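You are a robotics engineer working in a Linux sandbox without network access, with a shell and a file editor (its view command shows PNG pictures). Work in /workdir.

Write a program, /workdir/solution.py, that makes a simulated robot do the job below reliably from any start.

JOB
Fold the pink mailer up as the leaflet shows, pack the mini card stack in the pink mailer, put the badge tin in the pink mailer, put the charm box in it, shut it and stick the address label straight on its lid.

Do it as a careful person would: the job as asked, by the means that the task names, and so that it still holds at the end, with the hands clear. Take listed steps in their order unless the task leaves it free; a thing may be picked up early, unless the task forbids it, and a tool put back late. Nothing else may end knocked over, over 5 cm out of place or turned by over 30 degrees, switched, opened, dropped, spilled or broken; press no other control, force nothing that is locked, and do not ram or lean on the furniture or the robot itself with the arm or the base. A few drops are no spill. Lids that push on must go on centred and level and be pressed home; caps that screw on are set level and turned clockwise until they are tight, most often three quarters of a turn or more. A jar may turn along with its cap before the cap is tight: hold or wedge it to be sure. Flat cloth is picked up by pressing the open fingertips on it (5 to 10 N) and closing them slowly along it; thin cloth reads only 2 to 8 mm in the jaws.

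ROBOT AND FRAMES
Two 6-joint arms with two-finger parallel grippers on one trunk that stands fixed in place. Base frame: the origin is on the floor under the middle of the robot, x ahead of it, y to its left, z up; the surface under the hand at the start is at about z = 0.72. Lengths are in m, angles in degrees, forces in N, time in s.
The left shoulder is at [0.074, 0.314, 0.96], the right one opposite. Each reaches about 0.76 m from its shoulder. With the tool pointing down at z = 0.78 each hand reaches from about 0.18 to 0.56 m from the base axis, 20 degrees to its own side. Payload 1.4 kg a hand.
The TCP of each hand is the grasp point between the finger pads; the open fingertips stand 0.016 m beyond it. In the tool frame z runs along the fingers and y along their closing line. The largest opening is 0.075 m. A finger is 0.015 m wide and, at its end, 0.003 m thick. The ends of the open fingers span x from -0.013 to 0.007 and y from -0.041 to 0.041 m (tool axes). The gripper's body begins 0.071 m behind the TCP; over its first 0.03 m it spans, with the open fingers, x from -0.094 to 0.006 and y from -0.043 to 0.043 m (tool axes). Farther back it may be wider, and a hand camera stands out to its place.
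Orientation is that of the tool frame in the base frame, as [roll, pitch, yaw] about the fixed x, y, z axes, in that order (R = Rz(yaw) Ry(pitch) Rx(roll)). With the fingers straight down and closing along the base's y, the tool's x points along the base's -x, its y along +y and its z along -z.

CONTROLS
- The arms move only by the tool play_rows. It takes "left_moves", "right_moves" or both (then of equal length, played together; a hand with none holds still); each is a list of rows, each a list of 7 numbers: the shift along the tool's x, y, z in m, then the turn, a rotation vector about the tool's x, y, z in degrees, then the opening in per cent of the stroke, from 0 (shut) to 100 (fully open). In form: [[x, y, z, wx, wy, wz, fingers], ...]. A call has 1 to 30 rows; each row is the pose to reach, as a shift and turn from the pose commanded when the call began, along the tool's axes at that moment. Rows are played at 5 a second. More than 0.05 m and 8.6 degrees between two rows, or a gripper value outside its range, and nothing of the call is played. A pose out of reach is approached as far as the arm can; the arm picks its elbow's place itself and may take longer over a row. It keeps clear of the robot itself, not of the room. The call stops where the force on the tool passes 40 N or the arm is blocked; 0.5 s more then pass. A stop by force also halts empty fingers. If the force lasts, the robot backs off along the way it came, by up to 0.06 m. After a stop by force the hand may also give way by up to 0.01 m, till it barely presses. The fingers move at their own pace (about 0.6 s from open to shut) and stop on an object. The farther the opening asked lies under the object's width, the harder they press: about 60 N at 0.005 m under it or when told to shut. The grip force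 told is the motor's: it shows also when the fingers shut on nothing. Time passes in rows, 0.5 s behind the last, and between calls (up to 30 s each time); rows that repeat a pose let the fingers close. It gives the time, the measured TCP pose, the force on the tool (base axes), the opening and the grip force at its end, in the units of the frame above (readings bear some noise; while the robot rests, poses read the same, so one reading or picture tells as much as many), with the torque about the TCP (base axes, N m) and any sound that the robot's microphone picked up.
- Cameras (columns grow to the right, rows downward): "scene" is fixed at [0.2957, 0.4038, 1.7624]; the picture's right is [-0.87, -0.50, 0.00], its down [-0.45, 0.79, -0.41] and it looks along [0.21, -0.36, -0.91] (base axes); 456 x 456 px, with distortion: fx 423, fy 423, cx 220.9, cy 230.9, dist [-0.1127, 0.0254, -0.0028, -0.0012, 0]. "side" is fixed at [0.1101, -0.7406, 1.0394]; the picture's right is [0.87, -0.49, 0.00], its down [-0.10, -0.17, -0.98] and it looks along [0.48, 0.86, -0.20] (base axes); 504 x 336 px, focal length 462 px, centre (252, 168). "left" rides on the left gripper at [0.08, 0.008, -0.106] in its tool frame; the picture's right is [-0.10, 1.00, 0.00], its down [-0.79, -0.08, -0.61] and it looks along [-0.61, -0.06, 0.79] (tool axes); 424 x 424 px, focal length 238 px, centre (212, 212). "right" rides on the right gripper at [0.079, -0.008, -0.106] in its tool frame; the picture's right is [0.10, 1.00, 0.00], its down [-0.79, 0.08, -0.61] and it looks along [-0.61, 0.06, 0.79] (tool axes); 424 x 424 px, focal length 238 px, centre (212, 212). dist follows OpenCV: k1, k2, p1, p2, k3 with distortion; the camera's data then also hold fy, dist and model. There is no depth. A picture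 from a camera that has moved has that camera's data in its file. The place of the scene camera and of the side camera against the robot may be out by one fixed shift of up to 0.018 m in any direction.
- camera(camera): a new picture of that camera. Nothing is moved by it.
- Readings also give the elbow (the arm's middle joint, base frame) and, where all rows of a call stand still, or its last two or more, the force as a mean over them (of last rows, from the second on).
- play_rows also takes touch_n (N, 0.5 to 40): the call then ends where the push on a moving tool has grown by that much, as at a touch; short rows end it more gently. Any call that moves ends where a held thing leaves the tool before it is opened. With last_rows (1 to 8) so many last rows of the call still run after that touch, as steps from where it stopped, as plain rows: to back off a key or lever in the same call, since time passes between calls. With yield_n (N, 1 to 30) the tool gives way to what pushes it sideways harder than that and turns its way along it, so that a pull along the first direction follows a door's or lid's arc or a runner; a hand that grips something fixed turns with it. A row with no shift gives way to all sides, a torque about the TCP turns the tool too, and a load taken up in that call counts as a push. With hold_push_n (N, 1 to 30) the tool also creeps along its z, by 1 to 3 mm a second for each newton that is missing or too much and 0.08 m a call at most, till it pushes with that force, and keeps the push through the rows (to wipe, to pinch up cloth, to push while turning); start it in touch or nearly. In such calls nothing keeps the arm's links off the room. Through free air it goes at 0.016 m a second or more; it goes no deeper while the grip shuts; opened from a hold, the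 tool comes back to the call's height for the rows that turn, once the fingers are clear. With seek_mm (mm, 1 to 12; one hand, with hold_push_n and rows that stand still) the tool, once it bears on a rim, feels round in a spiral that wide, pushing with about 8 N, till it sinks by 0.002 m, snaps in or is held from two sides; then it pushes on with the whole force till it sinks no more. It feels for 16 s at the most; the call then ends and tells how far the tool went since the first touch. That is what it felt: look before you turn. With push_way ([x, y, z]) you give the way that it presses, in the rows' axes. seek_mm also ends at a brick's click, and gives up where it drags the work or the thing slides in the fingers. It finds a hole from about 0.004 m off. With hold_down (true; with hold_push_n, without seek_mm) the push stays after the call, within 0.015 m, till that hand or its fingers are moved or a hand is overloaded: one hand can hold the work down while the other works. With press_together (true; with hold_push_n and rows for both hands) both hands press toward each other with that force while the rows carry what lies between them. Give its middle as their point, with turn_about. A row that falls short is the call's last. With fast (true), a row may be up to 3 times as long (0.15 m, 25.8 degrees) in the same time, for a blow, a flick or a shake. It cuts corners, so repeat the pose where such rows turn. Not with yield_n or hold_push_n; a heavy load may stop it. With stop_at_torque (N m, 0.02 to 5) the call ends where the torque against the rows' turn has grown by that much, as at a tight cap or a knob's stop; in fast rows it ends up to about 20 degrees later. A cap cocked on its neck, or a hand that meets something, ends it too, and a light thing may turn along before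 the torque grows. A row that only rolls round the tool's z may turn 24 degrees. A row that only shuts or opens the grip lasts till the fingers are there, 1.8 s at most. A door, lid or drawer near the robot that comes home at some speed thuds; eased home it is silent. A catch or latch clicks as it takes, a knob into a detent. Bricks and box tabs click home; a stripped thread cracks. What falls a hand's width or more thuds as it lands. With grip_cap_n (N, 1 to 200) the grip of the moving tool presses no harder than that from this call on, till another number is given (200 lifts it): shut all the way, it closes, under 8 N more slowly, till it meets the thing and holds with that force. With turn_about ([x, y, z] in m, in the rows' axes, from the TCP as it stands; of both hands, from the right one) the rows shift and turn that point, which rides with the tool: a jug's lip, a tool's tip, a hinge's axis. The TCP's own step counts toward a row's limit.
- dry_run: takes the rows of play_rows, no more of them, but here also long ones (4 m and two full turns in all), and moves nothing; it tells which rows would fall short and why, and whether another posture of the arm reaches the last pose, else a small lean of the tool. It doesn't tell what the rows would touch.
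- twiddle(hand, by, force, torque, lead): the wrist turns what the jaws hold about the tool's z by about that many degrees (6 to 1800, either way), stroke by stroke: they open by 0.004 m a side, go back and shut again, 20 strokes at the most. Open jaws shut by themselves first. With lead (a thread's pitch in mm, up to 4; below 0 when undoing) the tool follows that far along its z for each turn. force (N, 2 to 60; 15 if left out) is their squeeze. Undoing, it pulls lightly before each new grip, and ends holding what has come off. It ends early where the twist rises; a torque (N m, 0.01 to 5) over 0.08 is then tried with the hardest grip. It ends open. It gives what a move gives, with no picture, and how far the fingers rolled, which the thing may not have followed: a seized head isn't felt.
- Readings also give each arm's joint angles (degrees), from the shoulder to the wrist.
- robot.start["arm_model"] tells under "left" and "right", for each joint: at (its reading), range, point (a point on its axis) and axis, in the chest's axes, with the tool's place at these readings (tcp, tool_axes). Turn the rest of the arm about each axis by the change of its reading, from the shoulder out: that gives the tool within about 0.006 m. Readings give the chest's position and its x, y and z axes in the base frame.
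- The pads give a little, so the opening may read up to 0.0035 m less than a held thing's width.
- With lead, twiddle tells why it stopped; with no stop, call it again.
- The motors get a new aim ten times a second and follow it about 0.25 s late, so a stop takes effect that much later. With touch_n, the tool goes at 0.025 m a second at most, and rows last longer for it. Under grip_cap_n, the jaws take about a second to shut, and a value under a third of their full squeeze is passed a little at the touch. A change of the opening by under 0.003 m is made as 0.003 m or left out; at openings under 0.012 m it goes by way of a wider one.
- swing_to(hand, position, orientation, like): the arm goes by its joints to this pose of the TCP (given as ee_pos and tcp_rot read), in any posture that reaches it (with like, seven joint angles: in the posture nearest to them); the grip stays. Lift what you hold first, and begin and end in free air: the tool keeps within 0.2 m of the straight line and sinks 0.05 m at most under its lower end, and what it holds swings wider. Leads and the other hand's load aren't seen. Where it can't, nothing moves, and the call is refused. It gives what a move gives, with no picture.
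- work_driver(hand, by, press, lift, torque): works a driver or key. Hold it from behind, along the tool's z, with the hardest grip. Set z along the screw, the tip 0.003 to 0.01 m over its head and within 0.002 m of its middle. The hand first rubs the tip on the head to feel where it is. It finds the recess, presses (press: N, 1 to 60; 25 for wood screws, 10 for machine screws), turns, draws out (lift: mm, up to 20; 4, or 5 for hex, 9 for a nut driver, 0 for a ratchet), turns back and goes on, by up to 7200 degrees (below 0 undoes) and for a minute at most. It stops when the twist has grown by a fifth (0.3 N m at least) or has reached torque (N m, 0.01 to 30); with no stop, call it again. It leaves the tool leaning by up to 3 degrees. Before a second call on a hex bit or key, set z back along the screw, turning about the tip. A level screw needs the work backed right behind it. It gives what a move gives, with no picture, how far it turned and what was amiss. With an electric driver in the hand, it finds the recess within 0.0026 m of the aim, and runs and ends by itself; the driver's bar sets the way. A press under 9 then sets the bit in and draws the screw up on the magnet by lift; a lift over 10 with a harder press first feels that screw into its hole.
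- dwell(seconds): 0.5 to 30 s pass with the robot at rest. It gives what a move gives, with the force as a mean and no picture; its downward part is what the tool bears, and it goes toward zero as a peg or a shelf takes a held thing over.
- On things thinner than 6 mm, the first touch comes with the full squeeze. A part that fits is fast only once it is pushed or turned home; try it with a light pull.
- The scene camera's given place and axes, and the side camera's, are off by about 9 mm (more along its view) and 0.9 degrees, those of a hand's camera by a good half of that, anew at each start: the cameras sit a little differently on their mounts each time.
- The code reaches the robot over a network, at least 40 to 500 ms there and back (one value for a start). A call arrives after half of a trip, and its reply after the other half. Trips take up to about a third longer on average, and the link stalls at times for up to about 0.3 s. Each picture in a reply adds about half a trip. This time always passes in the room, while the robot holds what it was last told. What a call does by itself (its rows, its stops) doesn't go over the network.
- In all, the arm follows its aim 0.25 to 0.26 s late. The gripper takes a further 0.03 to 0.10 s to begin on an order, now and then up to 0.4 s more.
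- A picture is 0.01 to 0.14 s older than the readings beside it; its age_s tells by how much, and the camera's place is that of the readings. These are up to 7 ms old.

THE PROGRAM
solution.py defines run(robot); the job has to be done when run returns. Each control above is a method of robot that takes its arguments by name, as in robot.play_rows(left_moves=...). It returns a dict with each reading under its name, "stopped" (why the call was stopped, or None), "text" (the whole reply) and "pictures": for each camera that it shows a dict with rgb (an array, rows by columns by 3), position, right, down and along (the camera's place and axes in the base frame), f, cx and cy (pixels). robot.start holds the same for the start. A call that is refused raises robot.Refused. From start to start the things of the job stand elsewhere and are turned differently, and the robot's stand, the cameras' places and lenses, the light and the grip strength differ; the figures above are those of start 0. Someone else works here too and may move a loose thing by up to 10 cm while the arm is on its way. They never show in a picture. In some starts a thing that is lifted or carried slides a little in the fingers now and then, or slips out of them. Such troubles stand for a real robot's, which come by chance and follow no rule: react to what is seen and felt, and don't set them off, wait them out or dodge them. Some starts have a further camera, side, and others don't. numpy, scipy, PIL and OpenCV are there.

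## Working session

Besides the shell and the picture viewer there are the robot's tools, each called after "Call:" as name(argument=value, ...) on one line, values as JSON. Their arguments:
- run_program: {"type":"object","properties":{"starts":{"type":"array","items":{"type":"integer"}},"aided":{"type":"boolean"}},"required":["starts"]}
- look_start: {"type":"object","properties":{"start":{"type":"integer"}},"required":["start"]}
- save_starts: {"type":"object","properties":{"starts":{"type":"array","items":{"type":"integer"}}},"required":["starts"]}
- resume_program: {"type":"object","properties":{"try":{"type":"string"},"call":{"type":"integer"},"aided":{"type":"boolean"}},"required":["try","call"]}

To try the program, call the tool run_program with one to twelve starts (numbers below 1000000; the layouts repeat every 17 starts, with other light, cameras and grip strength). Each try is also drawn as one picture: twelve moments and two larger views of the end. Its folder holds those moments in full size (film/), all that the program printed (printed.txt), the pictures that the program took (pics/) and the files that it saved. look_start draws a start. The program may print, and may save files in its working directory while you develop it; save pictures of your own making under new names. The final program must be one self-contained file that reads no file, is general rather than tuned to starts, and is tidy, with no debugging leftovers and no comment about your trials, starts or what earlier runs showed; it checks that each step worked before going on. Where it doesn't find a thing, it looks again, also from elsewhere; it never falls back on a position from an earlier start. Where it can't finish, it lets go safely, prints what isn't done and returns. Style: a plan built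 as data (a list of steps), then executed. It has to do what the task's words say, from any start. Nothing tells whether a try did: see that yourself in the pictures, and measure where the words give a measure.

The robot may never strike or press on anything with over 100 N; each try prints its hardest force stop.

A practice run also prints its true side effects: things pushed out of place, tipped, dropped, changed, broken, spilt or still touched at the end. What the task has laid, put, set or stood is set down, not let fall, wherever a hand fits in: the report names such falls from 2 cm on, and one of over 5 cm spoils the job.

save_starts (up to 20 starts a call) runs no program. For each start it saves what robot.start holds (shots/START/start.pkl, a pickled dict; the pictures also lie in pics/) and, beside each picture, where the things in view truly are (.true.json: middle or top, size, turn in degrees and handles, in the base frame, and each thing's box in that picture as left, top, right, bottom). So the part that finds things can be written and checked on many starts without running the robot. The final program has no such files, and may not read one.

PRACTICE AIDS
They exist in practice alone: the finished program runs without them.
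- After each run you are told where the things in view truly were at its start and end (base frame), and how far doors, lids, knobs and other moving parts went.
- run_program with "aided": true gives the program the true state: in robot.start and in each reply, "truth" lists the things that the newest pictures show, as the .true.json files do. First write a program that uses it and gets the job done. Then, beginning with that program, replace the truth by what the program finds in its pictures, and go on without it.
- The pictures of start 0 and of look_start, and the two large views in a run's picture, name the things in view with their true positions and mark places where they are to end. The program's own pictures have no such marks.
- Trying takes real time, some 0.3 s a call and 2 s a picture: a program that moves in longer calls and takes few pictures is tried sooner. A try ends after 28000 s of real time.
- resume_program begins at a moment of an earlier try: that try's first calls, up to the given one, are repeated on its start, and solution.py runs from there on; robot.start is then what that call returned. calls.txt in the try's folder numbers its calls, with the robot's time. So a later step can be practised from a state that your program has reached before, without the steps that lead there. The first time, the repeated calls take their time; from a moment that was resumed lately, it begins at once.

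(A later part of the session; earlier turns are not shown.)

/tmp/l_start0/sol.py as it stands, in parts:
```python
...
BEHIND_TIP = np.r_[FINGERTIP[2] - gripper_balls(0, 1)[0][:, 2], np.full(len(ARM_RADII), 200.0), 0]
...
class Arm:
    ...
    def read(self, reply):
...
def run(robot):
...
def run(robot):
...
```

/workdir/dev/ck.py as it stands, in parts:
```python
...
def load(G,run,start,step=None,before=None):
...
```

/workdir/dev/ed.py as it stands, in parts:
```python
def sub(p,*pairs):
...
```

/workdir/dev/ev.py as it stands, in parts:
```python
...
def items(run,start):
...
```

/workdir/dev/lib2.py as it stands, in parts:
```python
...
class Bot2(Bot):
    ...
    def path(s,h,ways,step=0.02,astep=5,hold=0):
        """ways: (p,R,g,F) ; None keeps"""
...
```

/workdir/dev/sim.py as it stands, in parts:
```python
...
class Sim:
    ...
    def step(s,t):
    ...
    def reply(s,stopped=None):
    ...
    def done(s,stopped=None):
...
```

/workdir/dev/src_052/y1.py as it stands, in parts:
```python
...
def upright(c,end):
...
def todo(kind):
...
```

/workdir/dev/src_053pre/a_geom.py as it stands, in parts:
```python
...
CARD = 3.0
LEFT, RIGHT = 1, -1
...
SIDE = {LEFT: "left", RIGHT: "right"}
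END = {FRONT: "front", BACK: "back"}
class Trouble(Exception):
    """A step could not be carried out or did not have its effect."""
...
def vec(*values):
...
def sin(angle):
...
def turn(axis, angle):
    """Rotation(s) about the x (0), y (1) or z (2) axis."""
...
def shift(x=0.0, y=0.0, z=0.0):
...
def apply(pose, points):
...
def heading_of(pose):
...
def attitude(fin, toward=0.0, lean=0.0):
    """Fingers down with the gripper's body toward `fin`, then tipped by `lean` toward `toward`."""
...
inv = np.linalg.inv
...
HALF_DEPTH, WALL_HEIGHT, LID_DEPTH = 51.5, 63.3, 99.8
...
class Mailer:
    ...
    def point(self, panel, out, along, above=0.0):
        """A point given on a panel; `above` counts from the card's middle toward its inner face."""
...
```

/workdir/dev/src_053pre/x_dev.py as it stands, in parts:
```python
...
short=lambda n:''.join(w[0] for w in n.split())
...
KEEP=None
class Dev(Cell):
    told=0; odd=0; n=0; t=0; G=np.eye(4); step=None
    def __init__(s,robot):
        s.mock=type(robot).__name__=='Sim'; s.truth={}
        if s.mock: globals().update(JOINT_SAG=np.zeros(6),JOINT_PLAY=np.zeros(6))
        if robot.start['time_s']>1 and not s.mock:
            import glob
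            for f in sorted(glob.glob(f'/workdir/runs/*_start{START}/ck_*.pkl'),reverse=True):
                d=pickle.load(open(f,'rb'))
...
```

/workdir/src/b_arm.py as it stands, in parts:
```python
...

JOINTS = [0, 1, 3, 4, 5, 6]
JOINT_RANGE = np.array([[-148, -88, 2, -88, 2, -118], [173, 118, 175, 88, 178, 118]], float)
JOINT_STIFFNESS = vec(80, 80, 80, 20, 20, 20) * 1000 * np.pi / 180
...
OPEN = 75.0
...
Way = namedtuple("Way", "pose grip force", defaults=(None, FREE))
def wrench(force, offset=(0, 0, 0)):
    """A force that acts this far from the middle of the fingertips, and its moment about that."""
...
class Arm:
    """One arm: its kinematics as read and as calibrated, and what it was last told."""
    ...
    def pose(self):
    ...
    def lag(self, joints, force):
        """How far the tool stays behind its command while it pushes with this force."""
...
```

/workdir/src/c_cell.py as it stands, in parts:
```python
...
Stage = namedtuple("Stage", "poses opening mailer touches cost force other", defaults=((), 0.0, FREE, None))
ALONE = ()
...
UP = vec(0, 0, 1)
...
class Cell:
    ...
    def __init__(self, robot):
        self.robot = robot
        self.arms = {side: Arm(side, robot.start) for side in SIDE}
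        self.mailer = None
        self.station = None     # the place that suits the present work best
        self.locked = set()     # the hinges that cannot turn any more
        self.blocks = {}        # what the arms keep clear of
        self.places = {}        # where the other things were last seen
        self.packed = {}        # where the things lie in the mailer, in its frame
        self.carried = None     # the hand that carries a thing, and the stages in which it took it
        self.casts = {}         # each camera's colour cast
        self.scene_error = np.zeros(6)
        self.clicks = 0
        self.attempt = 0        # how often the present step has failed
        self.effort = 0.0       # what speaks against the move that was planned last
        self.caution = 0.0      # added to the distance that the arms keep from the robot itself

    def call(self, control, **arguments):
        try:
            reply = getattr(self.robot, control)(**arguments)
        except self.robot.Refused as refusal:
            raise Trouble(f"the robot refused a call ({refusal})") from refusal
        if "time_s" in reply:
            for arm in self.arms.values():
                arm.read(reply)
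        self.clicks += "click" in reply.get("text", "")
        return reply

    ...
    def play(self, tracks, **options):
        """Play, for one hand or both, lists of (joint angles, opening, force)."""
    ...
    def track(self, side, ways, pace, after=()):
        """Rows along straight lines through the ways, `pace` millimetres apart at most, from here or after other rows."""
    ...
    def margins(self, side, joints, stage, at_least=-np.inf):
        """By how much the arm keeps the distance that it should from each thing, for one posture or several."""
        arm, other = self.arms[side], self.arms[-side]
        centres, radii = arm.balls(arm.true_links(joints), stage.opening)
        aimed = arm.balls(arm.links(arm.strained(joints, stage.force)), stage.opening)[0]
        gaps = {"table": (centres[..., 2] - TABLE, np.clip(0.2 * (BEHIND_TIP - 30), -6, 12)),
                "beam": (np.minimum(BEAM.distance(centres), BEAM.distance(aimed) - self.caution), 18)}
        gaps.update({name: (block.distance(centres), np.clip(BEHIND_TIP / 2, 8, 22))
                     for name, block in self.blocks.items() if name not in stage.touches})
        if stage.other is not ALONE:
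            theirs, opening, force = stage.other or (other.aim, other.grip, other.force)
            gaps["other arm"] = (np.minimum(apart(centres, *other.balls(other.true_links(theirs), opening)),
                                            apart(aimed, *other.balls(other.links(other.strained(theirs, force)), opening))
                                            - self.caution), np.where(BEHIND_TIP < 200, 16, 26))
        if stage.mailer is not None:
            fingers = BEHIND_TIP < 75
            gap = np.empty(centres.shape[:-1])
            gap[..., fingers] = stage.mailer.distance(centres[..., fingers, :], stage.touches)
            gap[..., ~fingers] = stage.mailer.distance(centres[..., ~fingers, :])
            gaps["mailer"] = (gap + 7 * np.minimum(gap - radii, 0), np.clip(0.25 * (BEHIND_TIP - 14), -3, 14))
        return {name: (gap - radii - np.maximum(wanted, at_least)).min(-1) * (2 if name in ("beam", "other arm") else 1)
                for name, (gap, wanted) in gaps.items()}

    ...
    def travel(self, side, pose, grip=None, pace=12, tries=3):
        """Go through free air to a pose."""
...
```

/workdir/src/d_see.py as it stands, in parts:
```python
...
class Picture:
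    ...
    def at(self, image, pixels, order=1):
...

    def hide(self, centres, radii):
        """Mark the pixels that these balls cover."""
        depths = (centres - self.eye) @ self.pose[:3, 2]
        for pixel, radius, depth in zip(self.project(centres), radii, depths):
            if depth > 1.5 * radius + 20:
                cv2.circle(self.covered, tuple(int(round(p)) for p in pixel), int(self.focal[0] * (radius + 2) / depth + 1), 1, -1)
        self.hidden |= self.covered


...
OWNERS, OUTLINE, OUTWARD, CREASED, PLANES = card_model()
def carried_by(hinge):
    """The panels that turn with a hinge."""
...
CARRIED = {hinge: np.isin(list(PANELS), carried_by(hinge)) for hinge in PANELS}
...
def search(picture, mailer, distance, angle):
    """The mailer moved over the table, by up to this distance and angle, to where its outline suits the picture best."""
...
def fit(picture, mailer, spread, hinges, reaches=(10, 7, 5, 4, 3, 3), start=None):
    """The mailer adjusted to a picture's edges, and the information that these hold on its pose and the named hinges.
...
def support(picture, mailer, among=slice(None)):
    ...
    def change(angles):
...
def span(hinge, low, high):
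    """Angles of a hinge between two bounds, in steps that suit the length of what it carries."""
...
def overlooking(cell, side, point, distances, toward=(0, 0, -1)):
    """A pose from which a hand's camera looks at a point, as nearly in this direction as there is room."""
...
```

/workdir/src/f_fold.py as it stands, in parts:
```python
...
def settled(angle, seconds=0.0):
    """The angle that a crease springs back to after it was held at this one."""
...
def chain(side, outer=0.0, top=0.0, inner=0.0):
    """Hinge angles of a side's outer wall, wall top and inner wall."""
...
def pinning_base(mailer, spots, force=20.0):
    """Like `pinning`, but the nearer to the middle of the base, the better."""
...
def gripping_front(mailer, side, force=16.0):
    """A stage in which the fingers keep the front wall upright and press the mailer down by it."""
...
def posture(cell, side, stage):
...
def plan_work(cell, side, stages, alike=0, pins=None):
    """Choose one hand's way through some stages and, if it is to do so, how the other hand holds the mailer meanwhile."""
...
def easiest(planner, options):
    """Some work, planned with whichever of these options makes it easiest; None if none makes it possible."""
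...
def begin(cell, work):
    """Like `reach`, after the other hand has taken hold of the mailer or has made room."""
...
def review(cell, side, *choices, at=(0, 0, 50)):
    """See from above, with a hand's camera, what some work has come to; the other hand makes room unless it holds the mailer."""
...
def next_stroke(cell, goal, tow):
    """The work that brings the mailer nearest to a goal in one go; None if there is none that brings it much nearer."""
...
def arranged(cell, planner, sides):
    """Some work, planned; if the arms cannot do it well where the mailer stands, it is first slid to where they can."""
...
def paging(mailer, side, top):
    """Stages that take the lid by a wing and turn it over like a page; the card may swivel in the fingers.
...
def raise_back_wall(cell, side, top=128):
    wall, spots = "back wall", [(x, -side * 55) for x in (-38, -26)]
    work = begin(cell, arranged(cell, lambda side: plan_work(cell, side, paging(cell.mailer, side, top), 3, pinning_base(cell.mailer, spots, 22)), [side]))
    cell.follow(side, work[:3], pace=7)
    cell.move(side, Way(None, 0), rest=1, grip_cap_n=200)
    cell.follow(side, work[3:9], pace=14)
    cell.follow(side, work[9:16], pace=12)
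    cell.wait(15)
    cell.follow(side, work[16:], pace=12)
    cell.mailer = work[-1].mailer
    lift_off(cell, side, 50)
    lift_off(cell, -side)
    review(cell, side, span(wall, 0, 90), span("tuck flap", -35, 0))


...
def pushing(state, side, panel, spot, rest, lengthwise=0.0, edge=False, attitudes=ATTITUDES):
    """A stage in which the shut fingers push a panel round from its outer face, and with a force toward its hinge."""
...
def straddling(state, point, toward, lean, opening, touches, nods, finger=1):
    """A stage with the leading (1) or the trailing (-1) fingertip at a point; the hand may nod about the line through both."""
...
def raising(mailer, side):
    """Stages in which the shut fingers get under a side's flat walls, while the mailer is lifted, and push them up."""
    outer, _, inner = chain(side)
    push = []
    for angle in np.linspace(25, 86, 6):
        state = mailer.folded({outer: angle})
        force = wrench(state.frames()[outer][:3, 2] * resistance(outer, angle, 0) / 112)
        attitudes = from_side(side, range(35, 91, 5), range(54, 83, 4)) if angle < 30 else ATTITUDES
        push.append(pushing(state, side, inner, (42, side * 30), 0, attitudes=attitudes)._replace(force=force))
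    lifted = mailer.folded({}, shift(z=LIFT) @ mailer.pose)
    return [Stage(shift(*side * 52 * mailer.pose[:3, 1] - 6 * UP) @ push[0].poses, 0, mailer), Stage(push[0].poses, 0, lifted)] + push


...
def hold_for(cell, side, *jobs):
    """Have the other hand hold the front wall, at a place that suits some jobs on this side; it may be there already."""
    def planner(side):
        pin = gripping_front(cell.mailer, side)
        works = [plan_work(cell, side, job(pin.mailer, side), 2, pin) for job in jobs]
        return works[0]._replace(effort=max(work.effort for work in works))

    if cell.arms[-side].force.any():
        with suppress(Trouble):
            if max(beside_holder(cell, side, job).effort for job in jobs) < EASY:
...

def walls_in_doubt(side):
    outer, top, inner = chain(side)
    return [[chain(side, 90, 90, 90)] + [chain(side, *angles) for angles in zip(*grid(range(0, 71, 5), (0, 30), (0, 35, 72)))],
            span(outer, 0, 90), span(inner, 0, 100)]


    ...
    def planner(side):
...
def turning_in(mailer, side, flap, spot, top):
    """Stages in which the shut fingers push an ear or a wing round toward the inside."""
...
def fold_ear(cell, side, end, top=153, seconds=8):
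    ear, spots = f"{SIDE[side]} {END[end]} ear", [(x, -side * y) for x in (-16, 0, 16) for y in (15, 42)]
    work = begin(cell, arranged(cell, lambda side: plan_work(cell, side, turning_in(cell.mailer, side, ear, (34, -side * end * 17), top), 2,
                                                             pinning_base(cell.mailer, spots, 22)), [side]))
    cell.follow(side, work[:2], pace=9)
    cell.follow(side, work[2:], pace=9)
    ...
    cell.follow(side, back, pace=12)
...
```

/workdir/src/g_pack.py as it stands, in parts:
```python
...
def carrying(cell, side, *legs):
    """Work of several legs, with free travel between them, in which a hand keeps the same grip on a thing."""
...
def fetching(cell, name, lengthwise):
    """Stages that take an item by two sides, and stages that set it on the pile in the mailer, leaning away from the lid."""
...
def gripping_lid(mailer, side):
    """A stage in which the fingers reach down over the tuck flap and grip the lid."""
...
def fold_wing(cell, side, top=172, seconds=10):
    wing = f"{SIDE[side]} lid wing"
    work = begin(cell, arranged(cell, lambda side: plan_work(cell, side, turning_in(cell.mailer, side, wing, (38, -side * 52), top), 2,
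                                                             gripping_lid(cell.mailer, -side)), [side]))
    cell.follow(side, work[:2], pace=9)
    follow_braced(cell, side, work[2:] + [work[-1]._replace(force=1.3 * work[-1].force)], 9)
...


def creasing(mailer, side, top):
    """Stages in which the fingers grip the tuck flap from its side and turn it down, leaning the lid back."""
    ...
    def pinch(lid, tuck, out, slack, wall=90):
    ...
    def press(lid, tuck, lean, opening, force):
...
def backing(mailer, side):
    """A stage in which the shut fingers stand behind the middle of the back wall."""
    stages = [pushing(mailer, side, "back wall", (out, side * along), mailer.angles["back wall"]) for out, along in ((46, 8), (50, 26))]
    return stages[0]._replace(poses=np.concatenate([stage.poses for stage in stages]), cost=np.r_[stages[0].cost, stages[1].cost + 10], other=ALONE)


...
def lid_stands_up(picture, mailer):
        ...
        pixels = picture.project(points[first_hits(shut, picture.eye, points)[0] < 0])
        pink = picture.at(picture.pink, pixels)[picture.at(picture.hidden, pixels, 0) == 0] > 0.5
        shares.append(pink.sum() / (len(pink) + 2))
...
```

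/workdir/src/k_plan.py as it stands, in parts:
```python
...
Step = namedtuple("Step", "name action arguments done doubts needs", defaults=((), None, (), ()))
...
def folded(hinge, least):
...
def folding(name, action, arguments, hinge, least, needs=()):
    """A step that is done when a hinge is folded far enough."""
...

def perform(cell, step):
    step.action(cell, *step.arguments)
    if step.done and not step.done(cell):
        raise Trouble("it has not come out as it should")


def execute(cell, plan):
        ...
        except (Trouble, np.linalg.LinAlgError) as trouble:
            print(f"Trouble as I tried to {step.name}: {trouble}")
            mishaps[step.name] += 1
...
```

```bash
cd /workdir; cat > /tmp/unused.py <<'E'
import ast,re,glob
src=''.join(open(f).read()+'\n\n' for f in sorted(glob.glob('/workdir/src/[a-k]_*.py')))
t=ast.parse(src); names=set()
for n in ast.walk(t):
    if isinstance(n,(ast.FunctionDef,ast.ClassDef)): names.add(n.name)
    if isinstance(n,ast.Name) and isinstance(n.ctx,ast.Store): names.add(n.id)
    if isinstance(n,ast.Attribute) and isinstance(n.ctx,ast.Store): names.add(n.attr)
    if isinstance(n,ast.arg): names.add(n.arg)
print([n for n in names if len(re.findall(r'\b'+n+r'\b',src))<2])
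for f in ast.walk(t):
    if isinstance(f,ast.FunctionDef):
        st={n.id for n in ast.walk(f) if isinstance(n,ast.Name) and isinstance(n.ctx,ast.Store)}|{a.arg for a in f.args.args}
        ld={n.id for n in ast.walk(f) if isinstance(n,ast.Name) and isinstance(n.ctx,ast.Load)}
        if st-ld-{'_','self'}: print(f.name,st-ld-{'_','self'})
E
python3 /tmp/unused.py; grep -n "\.load\b\|CHAIN_END\|OUTER_HINGE" src/[a-k]*.py | cut -c1-120; awk 'length>140{print FILENAME":"FNR": "$0}' src/[a-k]_*.py
```

```text
['JOINTS', 'CHAIN_END']
raise_side {'inner'}
walls_in_doubt {'top'}
src/a_geom.py:129:EAR_HINGE, OUTER_HINGE, WING_HINGE = 84.9, 88.25, 77.3
src/a_geom.py:130:CHAIN_END = 218.6
src/a_geom.py:145:        ("base", None, (0, 0, 0), [(u - HALF_DEPTH, v) for u, v in strip(2 * HALF_DEPTH, OUTER_HINGE)]
src/a_geom.py:154:            (f"{side} outer wall", "base", (0, s * OUTER_HINGE, s * 90), strip(63, 53)),
src/b_arm.py:73:        self.load = np.array(reply[self.name + "_contact_force"])
src/c_cell.py:126:             count = int(max(np.linalg.norm(step[:3]) / pace, np.linalg.norm(step[3:]) / min(0.9 * pace, 24), np.linalg.norm(push[:3]) / 5) + 0.999) or 1
src/c_cell.py:169:             cost[among] += np.where(short.max(0) < 12, (short ** 2).sum(0) / 4, np.inf) + (self.arms[side].lag(joints[among], some.force) / 65) ** 4
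src/d_see.py:112:     keep = np.flatnonzero((picture.at(picture.hidden, pixels, 0) == 0) & (np.abs(scale[:, 0]) > 0.15) & (np.linalg.norm(along, axis=1) > 0.15))
src/d_see.py:129:     rating = np.clip(clearness, 0, 1) * np.clip(fall, 0, 1.5) * np.exp(-(steps[4:-4] / reach) ** 2) * (picture.at(picture.hidden, pixels[:, 4:-4], 0) == 0)
src/d_see.py:254:     mailer, information = fit(picture, cell.mailer, (40, 40, 20, 4, 4, 8), {}, (16, 12, 9, 6, 4, 3, 2, 2), search(picture, cell.mailer, 42, 9))
src/d_see.py:338:         return change(angles) < 12 or support(picture, mailer.folded(angles), np.any([CARRIED[name] for name in angles], axis=0)[OWNERS]) > 2
src/f_fold.py:112:     stages += [pin._replace(poses=stage.mailer.pose @ inv(pin.mailer.pose) @ pin.poses, mailer=stage.mailer, other=posture(cell, -side, stage))
src/f_fold.py:162:     rows += cell.track(side, [Way(met)] + [Way(None, 0)] * 4 * bool(stage.opening) + [Way(down.poses), Way(None, None, stage.force)], 4, rows)
src/f_fold.py:201:         cell.travel(side, overlooking(cell, side, apply(cell.mailer.pose, vec(*at)), (230, 270, 310), cell.mailer.pose[:3, :3] @ vec(0.25, 0, -1)))
src/f_fold.py:283:         strokes = (next_stroke(cell, aim, tow) for tow in ([True, False] if cell.mailer.angles["front wall"] > 55 else [False]) for aim in aims)
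src/f_fold.py:454:     work = begin(cell, arranged(cell, lambda side: plan_work(cell, side, paging(cell.mailer, side, top), 3, pinning_base(cell.mailer, spots, 22)), [side]))
src/f_fold.py:476:         return Stage(poses, opening, state, (wall, "left front ear", "right front ear"), (tilt / 60) ** 2 + (along / 60) ** 2, wrench(-force * UP))
src/f_fold.py:506:     poses = shift(*point) @ turn(2, heading_of(state.pose) + toward) @ turn(1, -lean) @ shift(-finger * opening / 2, 0, 5 * np.abs(sin(nod))) @ turn(0, nod) @ attitude(flip)
src/f_fold.py:610:     push = [stage(0, 0, np.interp(angle + tipped + bent, (40, 85), (50, 28)), 38 + 24 * (1 - fresh) * (1 - share), slack, 1.5 * share, 0, angle)
src/f_fold.py:748:     push = [pushing(mailer.folded({flap: angle, "back wall": wall + give * np.interp(angle, (0, 15, 75, 110), (0, 1, 1, 0))}), side, flap, spot, rest)
src/g_pack.py:35:     yielding = cell.mailer.folded({"front wall": 84, "lid": min(cell.mailer.angles["lid"], 0) - 5, "tuck flap": min(cell.mailer.angles["tuck flap"], 0) - 10})
src/g_pack.py:44:     work = easiest(lambda lengthwise: carrying(cell, side, *fetching(cell, name, lengthwise)), (False, True)[:1 + (width < length < OPEN - 10)])
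src/g_pack.py:140:     cell.play({side: rows, -side: [(other.aim, other.grip, wrench(-force[:3], lever) if gripped else wrench(-back * max(force[:3] @ back, 0)))
src/g_pack.py:169:     return [around._replace(poses=around.poses @ shift(z=-55)), around] + [stage(angle) for angle in np.linspace(mailer.angles[flap], top, 9)]
src/g_pack.py:173:     planned = arranged(cell, lambda side: plan_work(cell, side, creasing(cell.mailer, side, top), 10, gripping_front(cell.mailer, side, 6)), (RIGHT, LEFT))
src/g_pack.py:207:         stage = straddling(state, state.point("lid", LID_DEPTH - 36, along, -CARD / 2), 180, -lean, opening, (flap, "lid", "front wall"), nods, -1)
src/g_pack.py:210:     stages = [pinch(*values) for values in ((ajar, bent, 28, OPEN, mailer.angles["back wall"]), (ajar + 4, bent + 12, 32, OPEN), (ajar + 7, 86, 34, OPEN),
src/g_pack.py:211:                                             (ajar + 11, 108, 35, OPEN), (16, 114, 37, 6), (28, 116, 37, -2), (40, 116, 37, -5), (50, 116, 37, -5),
src/g_pack.py:213:     stages += [press(*values) for values in ((74, 100, 26, 45, 2), (80, 95, 16, 56, 2.5), (86, 92, 8, 70, 3), (91, 90, 5, OPEN, 4), (92, 90, 5, OPEN, 8))]
src/g_pack.py:221:     return stages[0]._replace(poses=np.concatenate([stage.poses for stage in stages]), cost=np.r_[stages[0].cost, stages[1].cost + 10], other=ALONE)
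src/g_pack.py:242:     cell.mailer = cell.mailer.folded({hinge: max(settled(max(stage.mailer.angles[hinge] for stage in stages), 10), stages[0].mailer.angles[hinge])
src/h_label.py:34:              for motion, opening in ((shift(5, 0, 75), 0), (shift(5, 0, 4), 0), (shift(5, 0, 7), 8), (shift(-13, 0, 8), 8), (shift(-17, 0, 45), 8))])
src/k_plan.py:13:     return Step(name, action, arguments, folded(hinge, least), [span(hinge, 0, least + (20 if hinge in ("front wall", "back wall") and least > 60 else 30))], needs)
src/k_plan.py:21:     ears = {side: [folding(f"fold the {SIDE[side]} {END[end]} ear in", fold_ear, (side, end), f"{SIDE[side]} {END[end]} ear", 72) for end in END]
src/k_plan.py:36:         plan += [rise, Step(f"roll the {name} inner wall in", roll_in, (side,), partial(doubled, side), walls_in_doubt(side), [*ears[side], rise])]
src/k_plan.py:110:             todo[:1] = [] if step.done and step.done(cell) else [need for need in step.needs if not (need.done and need.done(cell))] + [step]
```

```bash
cd /workdir/dev; cat > e_tmp.py <<'E'
from ed import sub
sub('src/a_geom.py',("CHAIN_END = 218.6\n",""))
sub('src/b_arm.py',("JOINTS = [0, 1, 3, 4, 5, 6]\n",""),('''        self.load = np.array(reply[self.name + "_contact_force"])\n''',''))
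sub('src/x_dev.py',("class Dev(Cell):",'''real_read=Arm.read
def read(a,r): real_read(a,r); a.load=np.array(r[a.name+"_contact_force"])
Arm.read=read
class Dev(Cell):'''))
sub('src/c_cell.py',
('''            count = int(max(np.linalg.norm(step[:3]) / pace, np.linalg.norm(step[3:]) / min(0.9 * pace, 24), np.linalg.norm(push[:3]) / 5) + 0.999) or 1
''','''            sizes = np.linalg.norm([step[:3], step[3:], push[:3]], axis=1) / (pace, min(0.9 * pace, 24), 5)
            count = int(sizes.max() + 0.999) or 1
'''),
('''            cost[among] += np.where(short.max(0) < 12, (short ** 2).sum(0) / 4, np.inf) + (self.arms[side].lag(joints[among], some.force) / 65) ** 4
''','''            cost[among] += np.where(short.max(0) < 12, (short ** 2).sum(0) / 4, np.inf)
            cost[among] += (self.arms[side].lag(joints[among], some.force) / 65) ** 4
'''))
sub('src/d_see.py',
('''    keep = np.flatnonzero((picture.at(picture.hidden, pixels, 0) == 0) & (np.abs(scale[:, 0]) > 0.15) & (np.linalg.norm(along, axis=1) > 0.15))
''','''    keep = np.flatnonzero(picture.shows(pixels) & (np.abs(scale[:, 0]) > 0.15) & (np.linalg.norm(along, axis=1) > 0.15))
'''),
(''' * (picture.at(picture.hidden, pixels[:, 4:-4], 0) == 0)''',''' * picture.shows(pixels[:, 4:-4])'''),
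('''    def hide(self, centres, radii):''','''    def shows(self, pixels):
        return self.at(self.hidden, pixels, 0) == 0

    def hide(self, centres, radii):'''),
('''    mailer, information = fit(picture, cell.mailer, (40, 40, 20, 4, 4, 8), {}, (16, 12, 9, 6, 4, 3, 2, 2), search(picture, cell.mailer, 42, 9))
''','''    rough = search(picture, cell.mailer, 42, 9)
    mailer, information = fit(picture, cell.mailer, (40, 40, 20, 4, 4, 8), {}, (16, 12, 9, 6, 4, 3, 2, 2), rough)
'''),
('''        return change(angles) < 12 or support(picture, mailer.folded(angles), np.any([CARRIED[name] for name in angles], axis=0)[OWNERS]) > 2
''','''        if change(angles) < 12:
            return True
        return support(picture, mailer.folded(angles), np.any([CARRIED[name] for name in angles], axis=0)[OWNERS]) > 2
'''))
sub('src/f_fold.py',
('''    stages += [pin._replace(poses=stage.mailer.pose @ inv(pin.mailer.pose) @ pin.poses, mailer=stage.mailer, other=posture(cell, -side, stage))
               for stage in work[::-1]]
''','''    stages += [pin._replace(poses=stage.mailer.pose @ inv(pin.mailer.pose) @ pin.poses, mailer=stage.mailer,
                            other=posture(cell, -side, stage)) for stage in work[::-1]]
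'''),
('''    rows += cell.track(side, [Way(met)] + [Way(None, 0)] * 4 * bool(stage.opening) + [Way(down.poses), Way(None, None, stage.force)], 4, rows)
    cell.play({side: rows})
''','''    shutting_fingers = [Way(None, 0)] * 4 if stage.opening else []
    rows += cell.track(side, [Way(met), *shutting_fingers, Way(down.poses), Way(None, None, stage.force)], 4, rows)
    cell.play({side: rows})
    if cell.arms[side].width > 3 * CARD:
        raise Trouble(f"the {SIDE[side]} fingers have not got hold of the card")
'''),
('''    try:
        cell.travel(side, overlooking(cell, side, apply(cell.mailer.pose, vec(*at)), (230, 270, 310), cell.mailer.pose[:3, :3] @ vec(0.25, 0, -1)))
''','''    point, toward = apply(cell.mailer.pose, vec(*at)), cell.mailer.pose[:3, :3] @ vec(0.25, 0, -1)
    try:
        cell.travel(side, overlooking(cell, side, point, (230, 270, 310), toward))
'''),
('''        strokes = (next_stroke(cell, aim, tow) for tow in ([True, False] if cell.mailer.angles["front wall"] > 55 else [False]) for aim in aims)
''','''        tows = (True, False) if cell.mailer.angles["front wall"] > 55 else (False,)
        strokes = (next_stroke(cell, aim, tow) for tow in tows for aim in aims)
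'''),
('''    wall, spots = "back wall", [(x, -side * 55) for x in (-38, -26)]
    work = begin(cell, arranged(cell, lambda side: plan_work(cell, side, paging(cell.mailer, side, top), 3, pinning_base(cell.mailer, spots, 22)), [side]))
''','''    def planner(side):
        return plan_work(cell, side, paging(cell.mailer, side, top), 3, pinning_base(cell.mailer, [(x, -side * 55) for x in (-38, -26)], 22))

    work = begin(cell, arranged(cell, planner, [side]))
'''),
('''    review(cell, side, span(wall, 0, 90), span("tuck flap", -35, 0))''','''    review(cell, side, span("back wall", 0, 90), span("tuck flap", -35, 0))'''),
('''        return Stage(poses, opening, state, (wall, "left front ear", "right front ear"), (tilt / 60) ** 2 + (along / 60) ** 2, wrench(-force * UP))
''','''        return Stage(poses, opening, state, carried_by(wall), (tilt / 60) ** 2 + (along / 60) ** 2, wrench(-force * UP))
'''),
('''    poses = shift(*point) @ turn(2, heading_of(state.pose) + toward) @ turn(1, -lean) @ shift(-finger * opening / 2, 0, 5 * np.abs(sin(nod))) @ turn(0, nod) @ attitude(flip)
''','''    line = shift(*point) @ turn(2, heading_of(state.pose) + toward) @ turn(1, -lean)
    poses = line @ shift(-finger * opening / 2, 0, 5 * np.abs(sin(nod))) @ turn(0, nod) @ attitude(flip)
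'''),
('''    push = [stage(0, 0, np.interp(angle + tipped + bent, (40, 85), (50, 28)), 38 + 24 * (1 - fresh) * (1 - share), slack, 1.5 * share, 0, angle)
            for share, slack in ((0, 12), (0.35, 12), (0.7, 12), (1, 26)) for angle in [raised + share * (89 - raised)]]
''','''    def upright(share, slack):
        angle = raised + share * (89 - raised)
        out, lean = np.interp(angle + tipped + bent, (40, 85), (50, 28)), 38 + 24 * (1 - fresh) * (1 - share)
        return stage(0, 0, out, lean, slack, 1.5 * share, 0, angle)

    push = [upright(share, slack) for share, slack in ((0, 12), (0.35, 12), (0.7, 12), (1, 26))]
'''),
('''    push = [pushing(mailer.folded({flap: angle, "back wall": wall + give * np.interp(angle, (0, 15, 75, 110), (0, 1, 1, 0))}), side, flap, spot, rest)
            for angle in np.linspace(rest + 2, top, int((top - rest) / 16) + 2)]
''','''    states = [mailer.folded({flap: angle, "back wall": wall + give * np.interp(angle, (0, 15, 75, 110), (0, 1, 1, 0))})
              for angle in np.linspace(rest + 2, top, int((top - rest) / 16) + 2)]
    push = [pushing(state, side, flap, spot, rest) for state in states]
'''),
('''    outer, _, inner = chain(side)
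    hold_for(cell, side, raising)''','''    outer = f"{SIDE[side]} outer wall"
    hold_for(cell, side, raising)'''),
('''def walls_in_doubt(side):
    outer, top, inner''','''def walls_in_doubt(side):
    outer, _, inner'''),
('''    ear, spots = f"{SIDE[side]} {END[end]} ear", [(x, -side * y) for x in (-16, 0, 16) for y in (15, 42)]
    work = begin(cell, arranged(cell, lambda side: plan_work(cell, side, turning_in(cell.mailer, side, ear, (34, -side * end * 17), top), 2,
                                                             pinning_base(cell.mailer, spots, 22)), [side]))
''','''    def planner(side):
        pin = pinning_base(cell.mailer, [(x, -side * y) for x in (-16, 0, 16) for y in (15, 42)], 22)
        return plan_work(cell, side, turning_in(cell.mailer, side, ear, (34, -side * end * 17), top), 2, pin)

    ear = f"{SIDE[side]} {END[end]} ear"
    work = begin(cell, arranged(cell, planner, [side]))
'''))
sub('src/g_pack.py',
('''    yielding = cell.mailer.folded({"front wall": 84, "lid": min(cell.mailer.angles["lid"], 0) - 5, "tuck flap": min(cell.mailer.angles["tuck flap"], 0) - 10})
''','''    leaning = {hinge: min(cell.mailer.angles[hinge], 0) - give for hinge, give in (("lid", 5), ("tuck flap", 10))}
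    yielding = cell.mailer.folded({"front wall": 84, **leaning})
'''),
('''    work = easiest(lambda lengthwise: carrying(cell, side, *fetching(cell, name, lengthwise)), (False, True)[:1 + (width < length < OPEN - 10)])
''','''    grips = (False, True) if width < length < OPEN - 10 else (False,)
    work = easiest(lambda lengthwise: carrying(cell, side, *fetching(cell, name, lengthwise)), grips)
'''),
('''    cell.play({side: rows, -side: [(other.aim, other.grip, wrench(-force[:3], lever) if gripped else wrench(-back * max(force[:3] @ back, 0)))
                                   for (_, _, force), lever in zip(rows, levers)]})
''','''    answers = [wrench(-force[:3], lever) if gripped else wrench(-back * max(force[:3] @ back, 0))
               for (_, _, force), lever in zip(rows, levers)]
    cell.play({side: rows, -side: [(other.aim, other.grip, answer) for answer in answers]})
'''),
('''    wing = f"{SIDE[side]} lid wing"
    work = begin(cell, arranged(cell, lambda side: plan_work(cell, side, turning_in(cell.mailer, side, wing, (38, -side * 52), top), 2,
                                                             gripping_lid(cell.mailer, -side)), [side]))
''','''    def planner(side):
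        return plan_work(cell, side, turning_in(cell.mailer, side, wing, (38, -side * 52), top), 2, gripping_lid(cell.mailer, -side))

    wing = f"{SIDE[side]} lid wing"
    work = begin(cell, arranged(cell, planner, [side]))
'''),
('''    return [around._replace(poses=around.poses @ shift(z=-55)), around] + [stage(angle) for angle in np.linspace(mailer.angles[flap], top, 9)]
''','''    return [around._replace(poses=around.poses @ shift(z=-55)), around, *map(stage, np.linspace(mailer.angles[flap], top, 9))]
'''),
('''    planned = arranged(cell, lambda side: plan_work(cell, side, creasing(cell.mailer, side, top), 10, gripping_front(cell.mailer, side, 6)), (RIGHT, LEFT))
''','''    def planner(side):
        return plan_work(cell, side, creasing(cell.mailer, side, top), 10, gripping_front(cell.mailer, side, 6))

    planned = arranged(cell, planner, (RIGHT, LEFT))
'''),
('''        stage = straddling(state, state.point("lid", LID_DEPTH - 36, along, -CARD / 2), 180, -lean, opening, (flap, "lid", "front wall"), nods, -1)
''','''        point = state.point("lid", LID_DEPTH - 36, along, -CARD / 2)
        stage = straddling(state, point, 180, -lean, opening, (flap, "lid", "front wall"), nods, -1)
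'''),
('''    stages = [pinch(*values) for values in ((ajar, bent, 28, OPEN, mailer.angles["back wall"]), (ajar + 4, bent + 12, 32, OPEN), (ajar + 7, 86, 34, OPEN),
                                            (ajar + 11, 108, 35, OPEN), (16, 114, 37, 6), (28, 116, 37, -2), (40, 116, 37, -5), (50, 116, 37, -5),
                                            (58, 116, 37, -5), (66, 112, 37, -4))]
    stages += [press(*values) for values in ((74, 100, 26, 45, 2), (80, 95, 16, 56, 2.5), (86, 92, 8, 70, 3), (91, 90, 5, OPEN, 4), (92, 90, 5, OPEN, 8))]
''','''    pinches = ((ajar, bent, 28, OPEN, mailer.angles["back wall"]), (ajar + 4, bent + 12, 32, OPEN), (ajar + 7, 86, 34, OPEN),
               (ajar + 11, 108, 35, OPEN), (16, 114, 37, 6), (28, 116, 37, -2), (40, 116, 37, -5), (50, 116, 37, -5),
               (58, 116, 37, -5), (66, 112, 37, -4))
    presses = ((74, 100, 26, 45, 2), (80, 95, 16, 56, 2.5), (86, 92, 8, 70, 3), (91, 90, 5, OPEN, 4), (92, 90, 5, OPEN, 8))
    stages = [pinch(*values) for values in pinches] + [press(*values) for values in presses]
'''),
('''    stages = [pushing(mailer, side, "back wall", (out, side * along), mailer.angles["back wall"]) for out, along in ((46, 8), (50, 26))]
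    return stages[0]._replace(poses=np.concatenate([stage.poses for stage in stages]), cost=np.r_[stages[0].cost, stages[1].cost + 10], other=ALONE)
''','''    best, worse = [pushing(mailer, side, "back wall", (out, side * along), mailer.angles["back wall"]) for out, along in ((46, 8), (50, 26))]
    return best._replace(poses=np.concatenate([best.poses, worse.poses]), cost=np.r_[best.cost, worse.cost + 10], other=ALONE)
'''),
('''    cell.mailer = cell.mailer.folded({hinge: max(settled(max(stage.mailer.angles[hinge] for stage in stages), 10), stages[0].mailer.angles[hinge])
                                      for hinge in ("lid", "tuck flap")})
''','''    for hinge in ("lid", "tuck flap"):
        angles = [stage.mailer.angles[hinge] for stage in stages]
        cell.mailer = cell.mailer.folded({hinge: max(settled(max(angles), 10), angles[0])})
'''),
('''[picture.at(picture.hidden, pixels, 0) == 0] > 0.5''','''[picture.shows(pixels)] > 0.5'''))
sub('src/h_label.py',
('''             for motion, opening in ((shift(5, 0, 75), 0), (shift(5, 0, 4), 0), (shift(5, 0, 7), 8), (shift(-13, 0, 8), 8), (shift(-17, 0, 45), 8))])
''','''             for motion, opening in ((shift(5, 0, 75), 0), (shift(5, 0, 4), 0), (shift(5, 0, 7), 8),
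                                     (shift(-13, 0, 8), 8), (shift(-17, 0, 45), 8))])
'''))
sub('src/k_plan.py',
('''    return Step(name, action, arguments, folded(hinge, least), [span(hinge, 0, least + (20 if hinge in ("front wall", "back wall") and least > 60 else 30))], needs)
''','''    most = least + (20 if hinge in ("front wall", "back wall") and least > 60 else 30)
    return Step(name, action, arguments, folded(hinge, least), [span(hinge, 0, most)], needs)
'''),
('''    ears = {side: [folding(f"fold the {SIDE[side]} {END[end]} ear in", fold_ear, (side, end), f"{SIDE[side]} {END[end]} ear", 72) for end in END]
            for side in SIDE}
''','''    ears = {side: [folding(f"fold the {name} {END[end]} ear in", fold_ear, (side, end), f"{name} {END[end]} ear", 72) for end in END]
            for side, name in SIDE.items()}
'''),
('''        plan += [rise, Step(f"roll the {name} inner wall in", roll_in, (side,), partial(doubled, side), walls_in_doubt(side), [*ears[side], rise])]
''','''        roll = Step(f"roll the {name} inner wall in", roll_in, (side,), partial(doubled, side), walls_in_doubt(side), [*ears[side], rise])
        plan += [rise, roll]
'''),
('''            todo[:1] = [] if step.done and step.done(cell) else [need for need in step.needs if not (need.done and need.done(cell))] + [step]
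''','''            todo[:1] = [] if is_done(cell, step) else [need for need in step.needs if not is_done(cell, need)] + [step]
'''),
('''def perform(cell, step):
    step.action(cell, *step.arguments)
    if step.done and not step.done(cell):
        raise Trouble("it has not come out as it should")
''','''def is_done(cell, step):
    return step.done is not None and step.done(cell)


def perform(cell, step):
    step.action(cell, *step.arguments)
    if step.done and not step.done(cell):
        raise Trouble("it has not come out as it should")
    print(f"{cell.time:.0f} s: done: {step.name}")
'''),
('''            print(f"Trouble as I tried to {step.name}: {trouble}")''','''            print(f"{cell.time:.0f} s: trouble as I tried to {step.name}: {trouble}")'''))
sub('src/c_cell.py',
('''        self.clicks = 0
''','''        self.time = robot.start["time_s"]
        self.clicks = 0
'''),
('''        if "time_s" in reply:
''','''        if "time_s" in reply:
            self.time = reply["time_s"]
'''))
E
timeout 60 python3 e_tmp.py; cd ..; python3 /tmp/unused.py;  awk 'length>140{print FILENAME":"FNR": "length}' src/[a-k]_*.py; sed -n '/^def slide/,/^def crowding/p' src/f_fold.py; sleep 120; cat /tmp/full.out; tail -2 /tmp/full_0.txt | cut -c1-200
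```

```text
[]
src/f_fold.py:459: 141
src/g_pack.py:230: 141
def slide(cell, goal):
    """Bring the mailer as near to a place on the table as the hands can, stroke by stroke."""
    for _ in range(12):
        aims = (waypoint(cell, goal), goal) if remoteness(cell.mailer.pose, goal) > 20 else ()
        tows = (True, False) if cell.mailer.angles["front wall"] > 55 else (False,)
        strokes = (next_stroke(cell, aim, tow) for tow in tows for aim in aims)
        work = next(filter(None, strokes), None)
        if not work:
            return
        stages = begin(cell, work)
        rows = cell.track(work.side, ways_of(stages[1:2]), 12)
        rows += cell.track(work.side, ways_of(stages[2:4]), 4, rows)
        rows += cell.track(work.side, ways_of(stages[4:]), 10, rows)
        cell.play({work.side: rows})
        cell.mailer = stages[-1].mailer
        look(cell, work.side, moved=40)


def crowding(cell, places):
0: <roll the left inner wall in> <roll the right inner wall in> END press the label on t1101 slides 
12: <roll the left inner wall in> <roll the right inner wall in> END press the label on t1112 slides 
UNDONE 0 []
near {'d': 0.007, 'who': ('right_cap4', 'beam'), 'call': 375} hits [('lf-1_0', 'badge tin'), ('lf-1_0', 'charm box'), ('lf-1_0', 'mini card stack'), ('lf-1_1', 'tuck_flap'), ('lf1_0', 'badge tin'), ('
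```

```bash
cd /workdir/dev; cat > e_tmp.py <<'E'
from ed import sub
sub('src/f_fold.py',
('''        return plan_work(cell, side, paging(cell.mailer, side, top), 3, pinning_base(cell.mailer, [(x, -side * 55) for x in (-38, -26)], 22))
''','''        pin = pinning_base(cell.mailer, [(x, -side * 55) for x in (-38, -26)], 22)
        return plan_work(cell, side, paging(cell.mailer, side, top), 3, pin)
'''))
sub('src/g_pack.py',
('''    best, worse = [pushing(mailer, side, "back wall", (out, side * along), mailer.angles["back wall"]) for out, along in ((46, 8), (50, 26))]
''','''    best, worse = [pushing(mailer, side, "back wall", spot, mailer.angles["back wall"]) for spot in ((46, side * 8), (50, side * 26))]
'''))
E
timeout 60 python3 e_tmp.py; cd ..; T=540 dev/full.sh "{'TRIES':2}" 8 15; tail -2 /tmp/full_8.txt | cut -c1-150; grep -h "dab\|is_shut" /tmp/full_8.txt | cut -c1-130 | head; cat dev/mk2.py
```

```text
8: <roll the left inner wall in> <roll the right inner wall in> END press the label on t1134 slides 
15: [roll the left inner wall in: no clear way for left hand] <roll the left inner wall in> <roll the right inner wall in> END press the label on t1146 slides 
UNDONE 0 []
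near {'d': 0.009, 'who': ('left_rail', 'right_rail'), 'call': 382} hits [('lf-1_0', 'badge tin'), ('lf-1_0', 'charm box'), ('lf-1_0', 'mini card stack
#382 t1086 dab:4 tip[ 22.5 -18.8  69.2] err[-0.5  0.2 -1.7] F[2.  0.4 5.7] w-0.0 lag [26.  4.] | [371.6 -50.6 721.4] 0.9 0.0 fw=84
#389 t1108 dab:4 tip[ -0.6 -18.4  63.3] err[ 0.4  0.6 -3.8] F[ 1.3 -1.6  4.4] w-0.0 lag [20.  3.] | [371.5 -50.6 721.4] 0.9 0.0 fw
#390 t1112 dab:4 tip[-29.2 -16.6  61.6] err[-0.2  2.4 -6.1] F[ 1.2 -1.   5. ] w0.0 lag [16.  2.] | [371.4 -50.6 721.4] 0.9 0.0 fw=
#391 t1115 dab:4 tip[-29.4   1.7  61.6] err[-0.3  2.7 -6.1] F[-0.2 -1.5  4. ] w-0.0 lag [15.  2.] | [371.4 -50.6 721.4] 0.9 0.0 fw
#392 t1120 dab:4 tip[27.5  0.3 65.8] err[ 0.6  1.3 -0.8] F[ 0.5 -1.8  7. ] w-0.0 lag [23.  3.] | [371.3 -50.6 721.4] 0.9 0.0 fw=84
#393 t1124 dab:4 tip[ 27.6 -35.8  65.9] err[ 0.7  1.2 -0.7] F[ 1.8 -2.3  7.3] w-0.0 lag [25.  3.] | [371.3 -50.6 721.4] 0.9 0.0 fw
#394 t1128 dab:4 tip[-28.6 -35.2  61.6] err[ 0.5  1.8 -6.1] F[ 2.4 -1.3  4.3] w0.0 lag [18.  2.] | [371.3 -50.6 721.4] 0.9 0.0 fw=
import sys,os
d=os.path.dirname(os.path.abspath(__file__))+'/../src/'
def source(extra): return '\n\n'.join(open(d+f).read() for f in sorted(x for x in os.listdir(d) if x[0]<'x' and x.endswith('.py'))+list(extra))
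if __name__=='__main__': open(d+'../solution.py','w').write(source(sys.argv[1:]))
```

```bash
cd /workdir; grep -n "TROUBLE" -B14 -A22 /tmp/full_15.txt | cut -c1-150 | grep -v lift_off; python3 dev/mk2.py; python3 -c "
import ast;s=open('solution.py').read();ast.parse(s);print(len(s.splitlines()),'truth' in s,'open(' in s)"; cp -r src dev/src_053
```

```text
264-   thread left 0.3s room 39 effort 74 {'other arm': (-11, 13), 'mailer': (-6, 12)} 4/-71/40 0/-0/36
265-   thread left 0.4s room 10 effort 2 {} 80/-100/48
268-   thread left 0.2s room 39 effort 34 {'mailer': (-6, 12)} 4/-71/40 0/-0/36
269-   thread right 0.4s room 16 effort 4 {'mailer': (-1, 19)} -89/87/30 -89/87/30
270-   thread left 0.2s room 10 effort 2 {} 80/-100/48
271-   thread right 0.1s room 13 effort 4 {} -90/85/20 -90/85/20
272-#185 t584 hold:8 tip[-52.9 -30.   43.4] err[ 0. -0. -0.] F[-5.4 -1.3 18.3] w2.9 lag [54. 10.] | [399.8 -47.5 721.5] 6.2 0.0 fw=88 bw=82 l=3.1 lfe=
273-   thread left 0.4s room 10 effort 2 {} 80/-100/48
274-#187 t590 straighten_back:3 tip[ 92.7  66.1 153.8] err[-0.1  0.1  0.2] F[1.1 2.2 2.5] w0.0 lag [9. 1.] | [399.8 -47.5 721.5] 6.3 0.0 fw=88 bw=82 l
275-#188 t593 straighten_back:4 tip[ 42.5  66.1 155. ] err[0.6 0.1 0.4] F[ 7.  -0.2 -1.3] w-0.0 lag [3. 0.] | [399.8 -47.5 721.7] 6.3 0.3 fw=88 bw=92 
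276-#189 t597 straighten_back:5 tip[100.4 109.6 193.7] err[-0.1 -0.3 -0.1] F[-0.6 -1.5 -3.1] w-0.0 lag [9. 1.] | [399.8 -47.5 721.5] 6.3 0.0 fw=88 bw=
277-   NO WAY left [400. -48.   6.]
278:   TROUBLE no clear way for the left hand
279-#189 t597 then | [399.8 -47.5 721.5] 6.3 0.0 fw=88 bw=90 l=3.4 lfe=92 lbe=92 low=45 llw=-20 rfe=91 rbe=90
280-597 s: trouble as I tried to roll the left inner wall in: no clear way for the left hand
283-   thread right 0.3s room 34 effort 0 {} 114/-36/24
284->> roll the left inner wall in [2 min, cpu 146 s]
285-   thread left 0.2s room 38 effort 34 {'mailer': (-6, 12)} 4/-71/40 0/0/36
286-   thread right 0.3s room 17 effort 4 {'mailer': (-1, 19)} -89/87/30 -89/87/30
287-   thread left 0.2s room 10 effort 2 {} 80/-100/48
288-   thread right 0.1s room 17 effort 4 {'mailer': (-1, 6)} -89/87/30 -89/87/30
289-#196 t620 hold:8 tip[-52.7 -29.4  43.4] err[ 0.3  0.6 -0. ] F[-5.1  2.6 17.4] w2.9 lag [53.  9.] | [400.4 -46.5 721.5] 6.4 0.0 fw=88 bw=85 l=3.1 l
290-   thread left 0.4s room 10 effort 2 {} 80/-100/48
291-#198 t625 straighten_back:3 tip[ 92.6  66.1 153.8] err[-0.1  0.1  0.2] F[2.3 1.7 2.7] w0.0 lag [9. 1.] | [400.2 -46.4 721.5] 6.5 0.0 fw=88 bw=85 l
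292-#199 t628 straighten_back:4 tip[ 42.4  66.1 155. ] err[0.5 0.1 0.4] F[ 8.1 -0.2 -1. ] w-0.0 lag [3. 0.] | [400.1 -46.4 721.7] 6.6 0.3 fw=88 bw=92 
293-#200 t632 straighten_back:5 tip[100.4 109.6 193.7] err[-0.1 -0.3 -0.1] F[-1.3 -2.5 -3.3] w-0.0 lag [9. 1.] | [400.1 -46.4 721.5] 6.6 0.0 fw=88 bw=
294-   thread left 0.3s room 38 effort 78 {'other arm': (-12, 13), 'mailer': (-6, 12)} 4/-71/40 0/0/36
295-#202 t637 knead:4 tip[-20.3 190.1  68.8] err[-0.3  0.1  0.2] F[-4.8  3.1  3.4] w12.0 lag [4. 0.] | [400.1 -46.4 721.5] 6.7 0.0 fw=88 bw=89 l=3.1 l
296-#203 t638 knead:5 tip[-20.1 179.2  79.6] err[-0.1  0.3 -0.4] F[ 0.6  2.2 -5. ] w12.0 lag [6. 1.] | [400.  -46.4 721.5] 6.7 0.0 fw=88 bw=89 l=3.1 l
297-#204 t640 knead:5 tip[-19.9 149.7  93.8] err[ 0.1 -0.4  0.5] F[ 0.7  1.6 -4.2] w12.0 lag [6. 1.] | [400.  -46.4 721.5] 6.7 0.0 fw=88 bw=88 l=3.1 l
298-#205 t641 knead:5 tip[-19.7 119.3  99.3] err[ 0.3 -1.3  1.6] F[-4.2  3.8  3.6] w12.0 lag [4. 0.] | [400.  -46.4 721.5] 6.7 0.0 fw=88 bw=88 l=3.1 l
299-#206 t643 knead:5 tip[-19.4  99.   96.1] err[ 0.6 -3.3  3.8] F[-4.   4.6  3.3] w26.0 lag [4. 0.] | [400.  -46.4 721.5] 6.7 0.0 fw=88 bw=88 l=3.1 l
300-#207 t644 knead:7 tip[-18.9  92.6  92.1] err[ 1.1 -4.   4.7] F[ 5.4  1.1 -0.3] w40.8 lag [4. 1.] | [400.  -46.4 721.5] 6.7 0.0 fw=88 bw=87 l=3.1 l
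2557 False False
```

```bash
cd /workdir/dev; cat > e_tmp.py <<'E'
from ed import sub
sub('src/c_cell.py',
('''                                            - self.caution), np.where(BEHIND_TIP < 200, 16, 26))''','''                                            - self.caution), np.where(BEHIND_TIP < 200, 16, 26) - 2 * min(self.attempt, 2))'''))
E
timeout 60 python3 e_tmp.py; cd ..; python3 dev/mk2.py; rm -rf dev/src_053; cp -r src dev/src_053; cat > /tmp/smoke.py <<'E'
import pickle,sys,time
sys.path.insert(0,'/workdir'); import solution as S
st=pickle.load(open('/workdir/shots/3/start.pkl','rb'))
class R:
    start=st
    class Refused(Exception): pass
    n=0
    def __getattr__(s,k):
        def f(**a):
            s.n+=1
            if k=='camera': return st
            if k=='dwell': return st
            raise s.Refused('no')
        return f
r=R(); t=time.time(); S.run(r); print(r.n,time.time()-t)
E
timeout 200 python3 /tmp/smoke.py | cut -c1-200; rm -rf __pycache__
```

```text
0 s: trouble as I tried to find everything: the robot refused a call (no)
0 s: trouble as I tried to find everything: the robot refused a call (no)
0 s: trouble as I tried to find everything: the robot refused a call (no)
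0 s: trouble as I tried to find everything: the robot refused a call (no)
0 s: trouble as I tried to find everything: the robot refused a call (no)
Not done: find everything, slide the blank into reach, loosen the front wall, loosen the left wing, raise the back wall, crease the back wall, raise the front wall, crease the front wall, fold the rig
14 16.659624576568604
```

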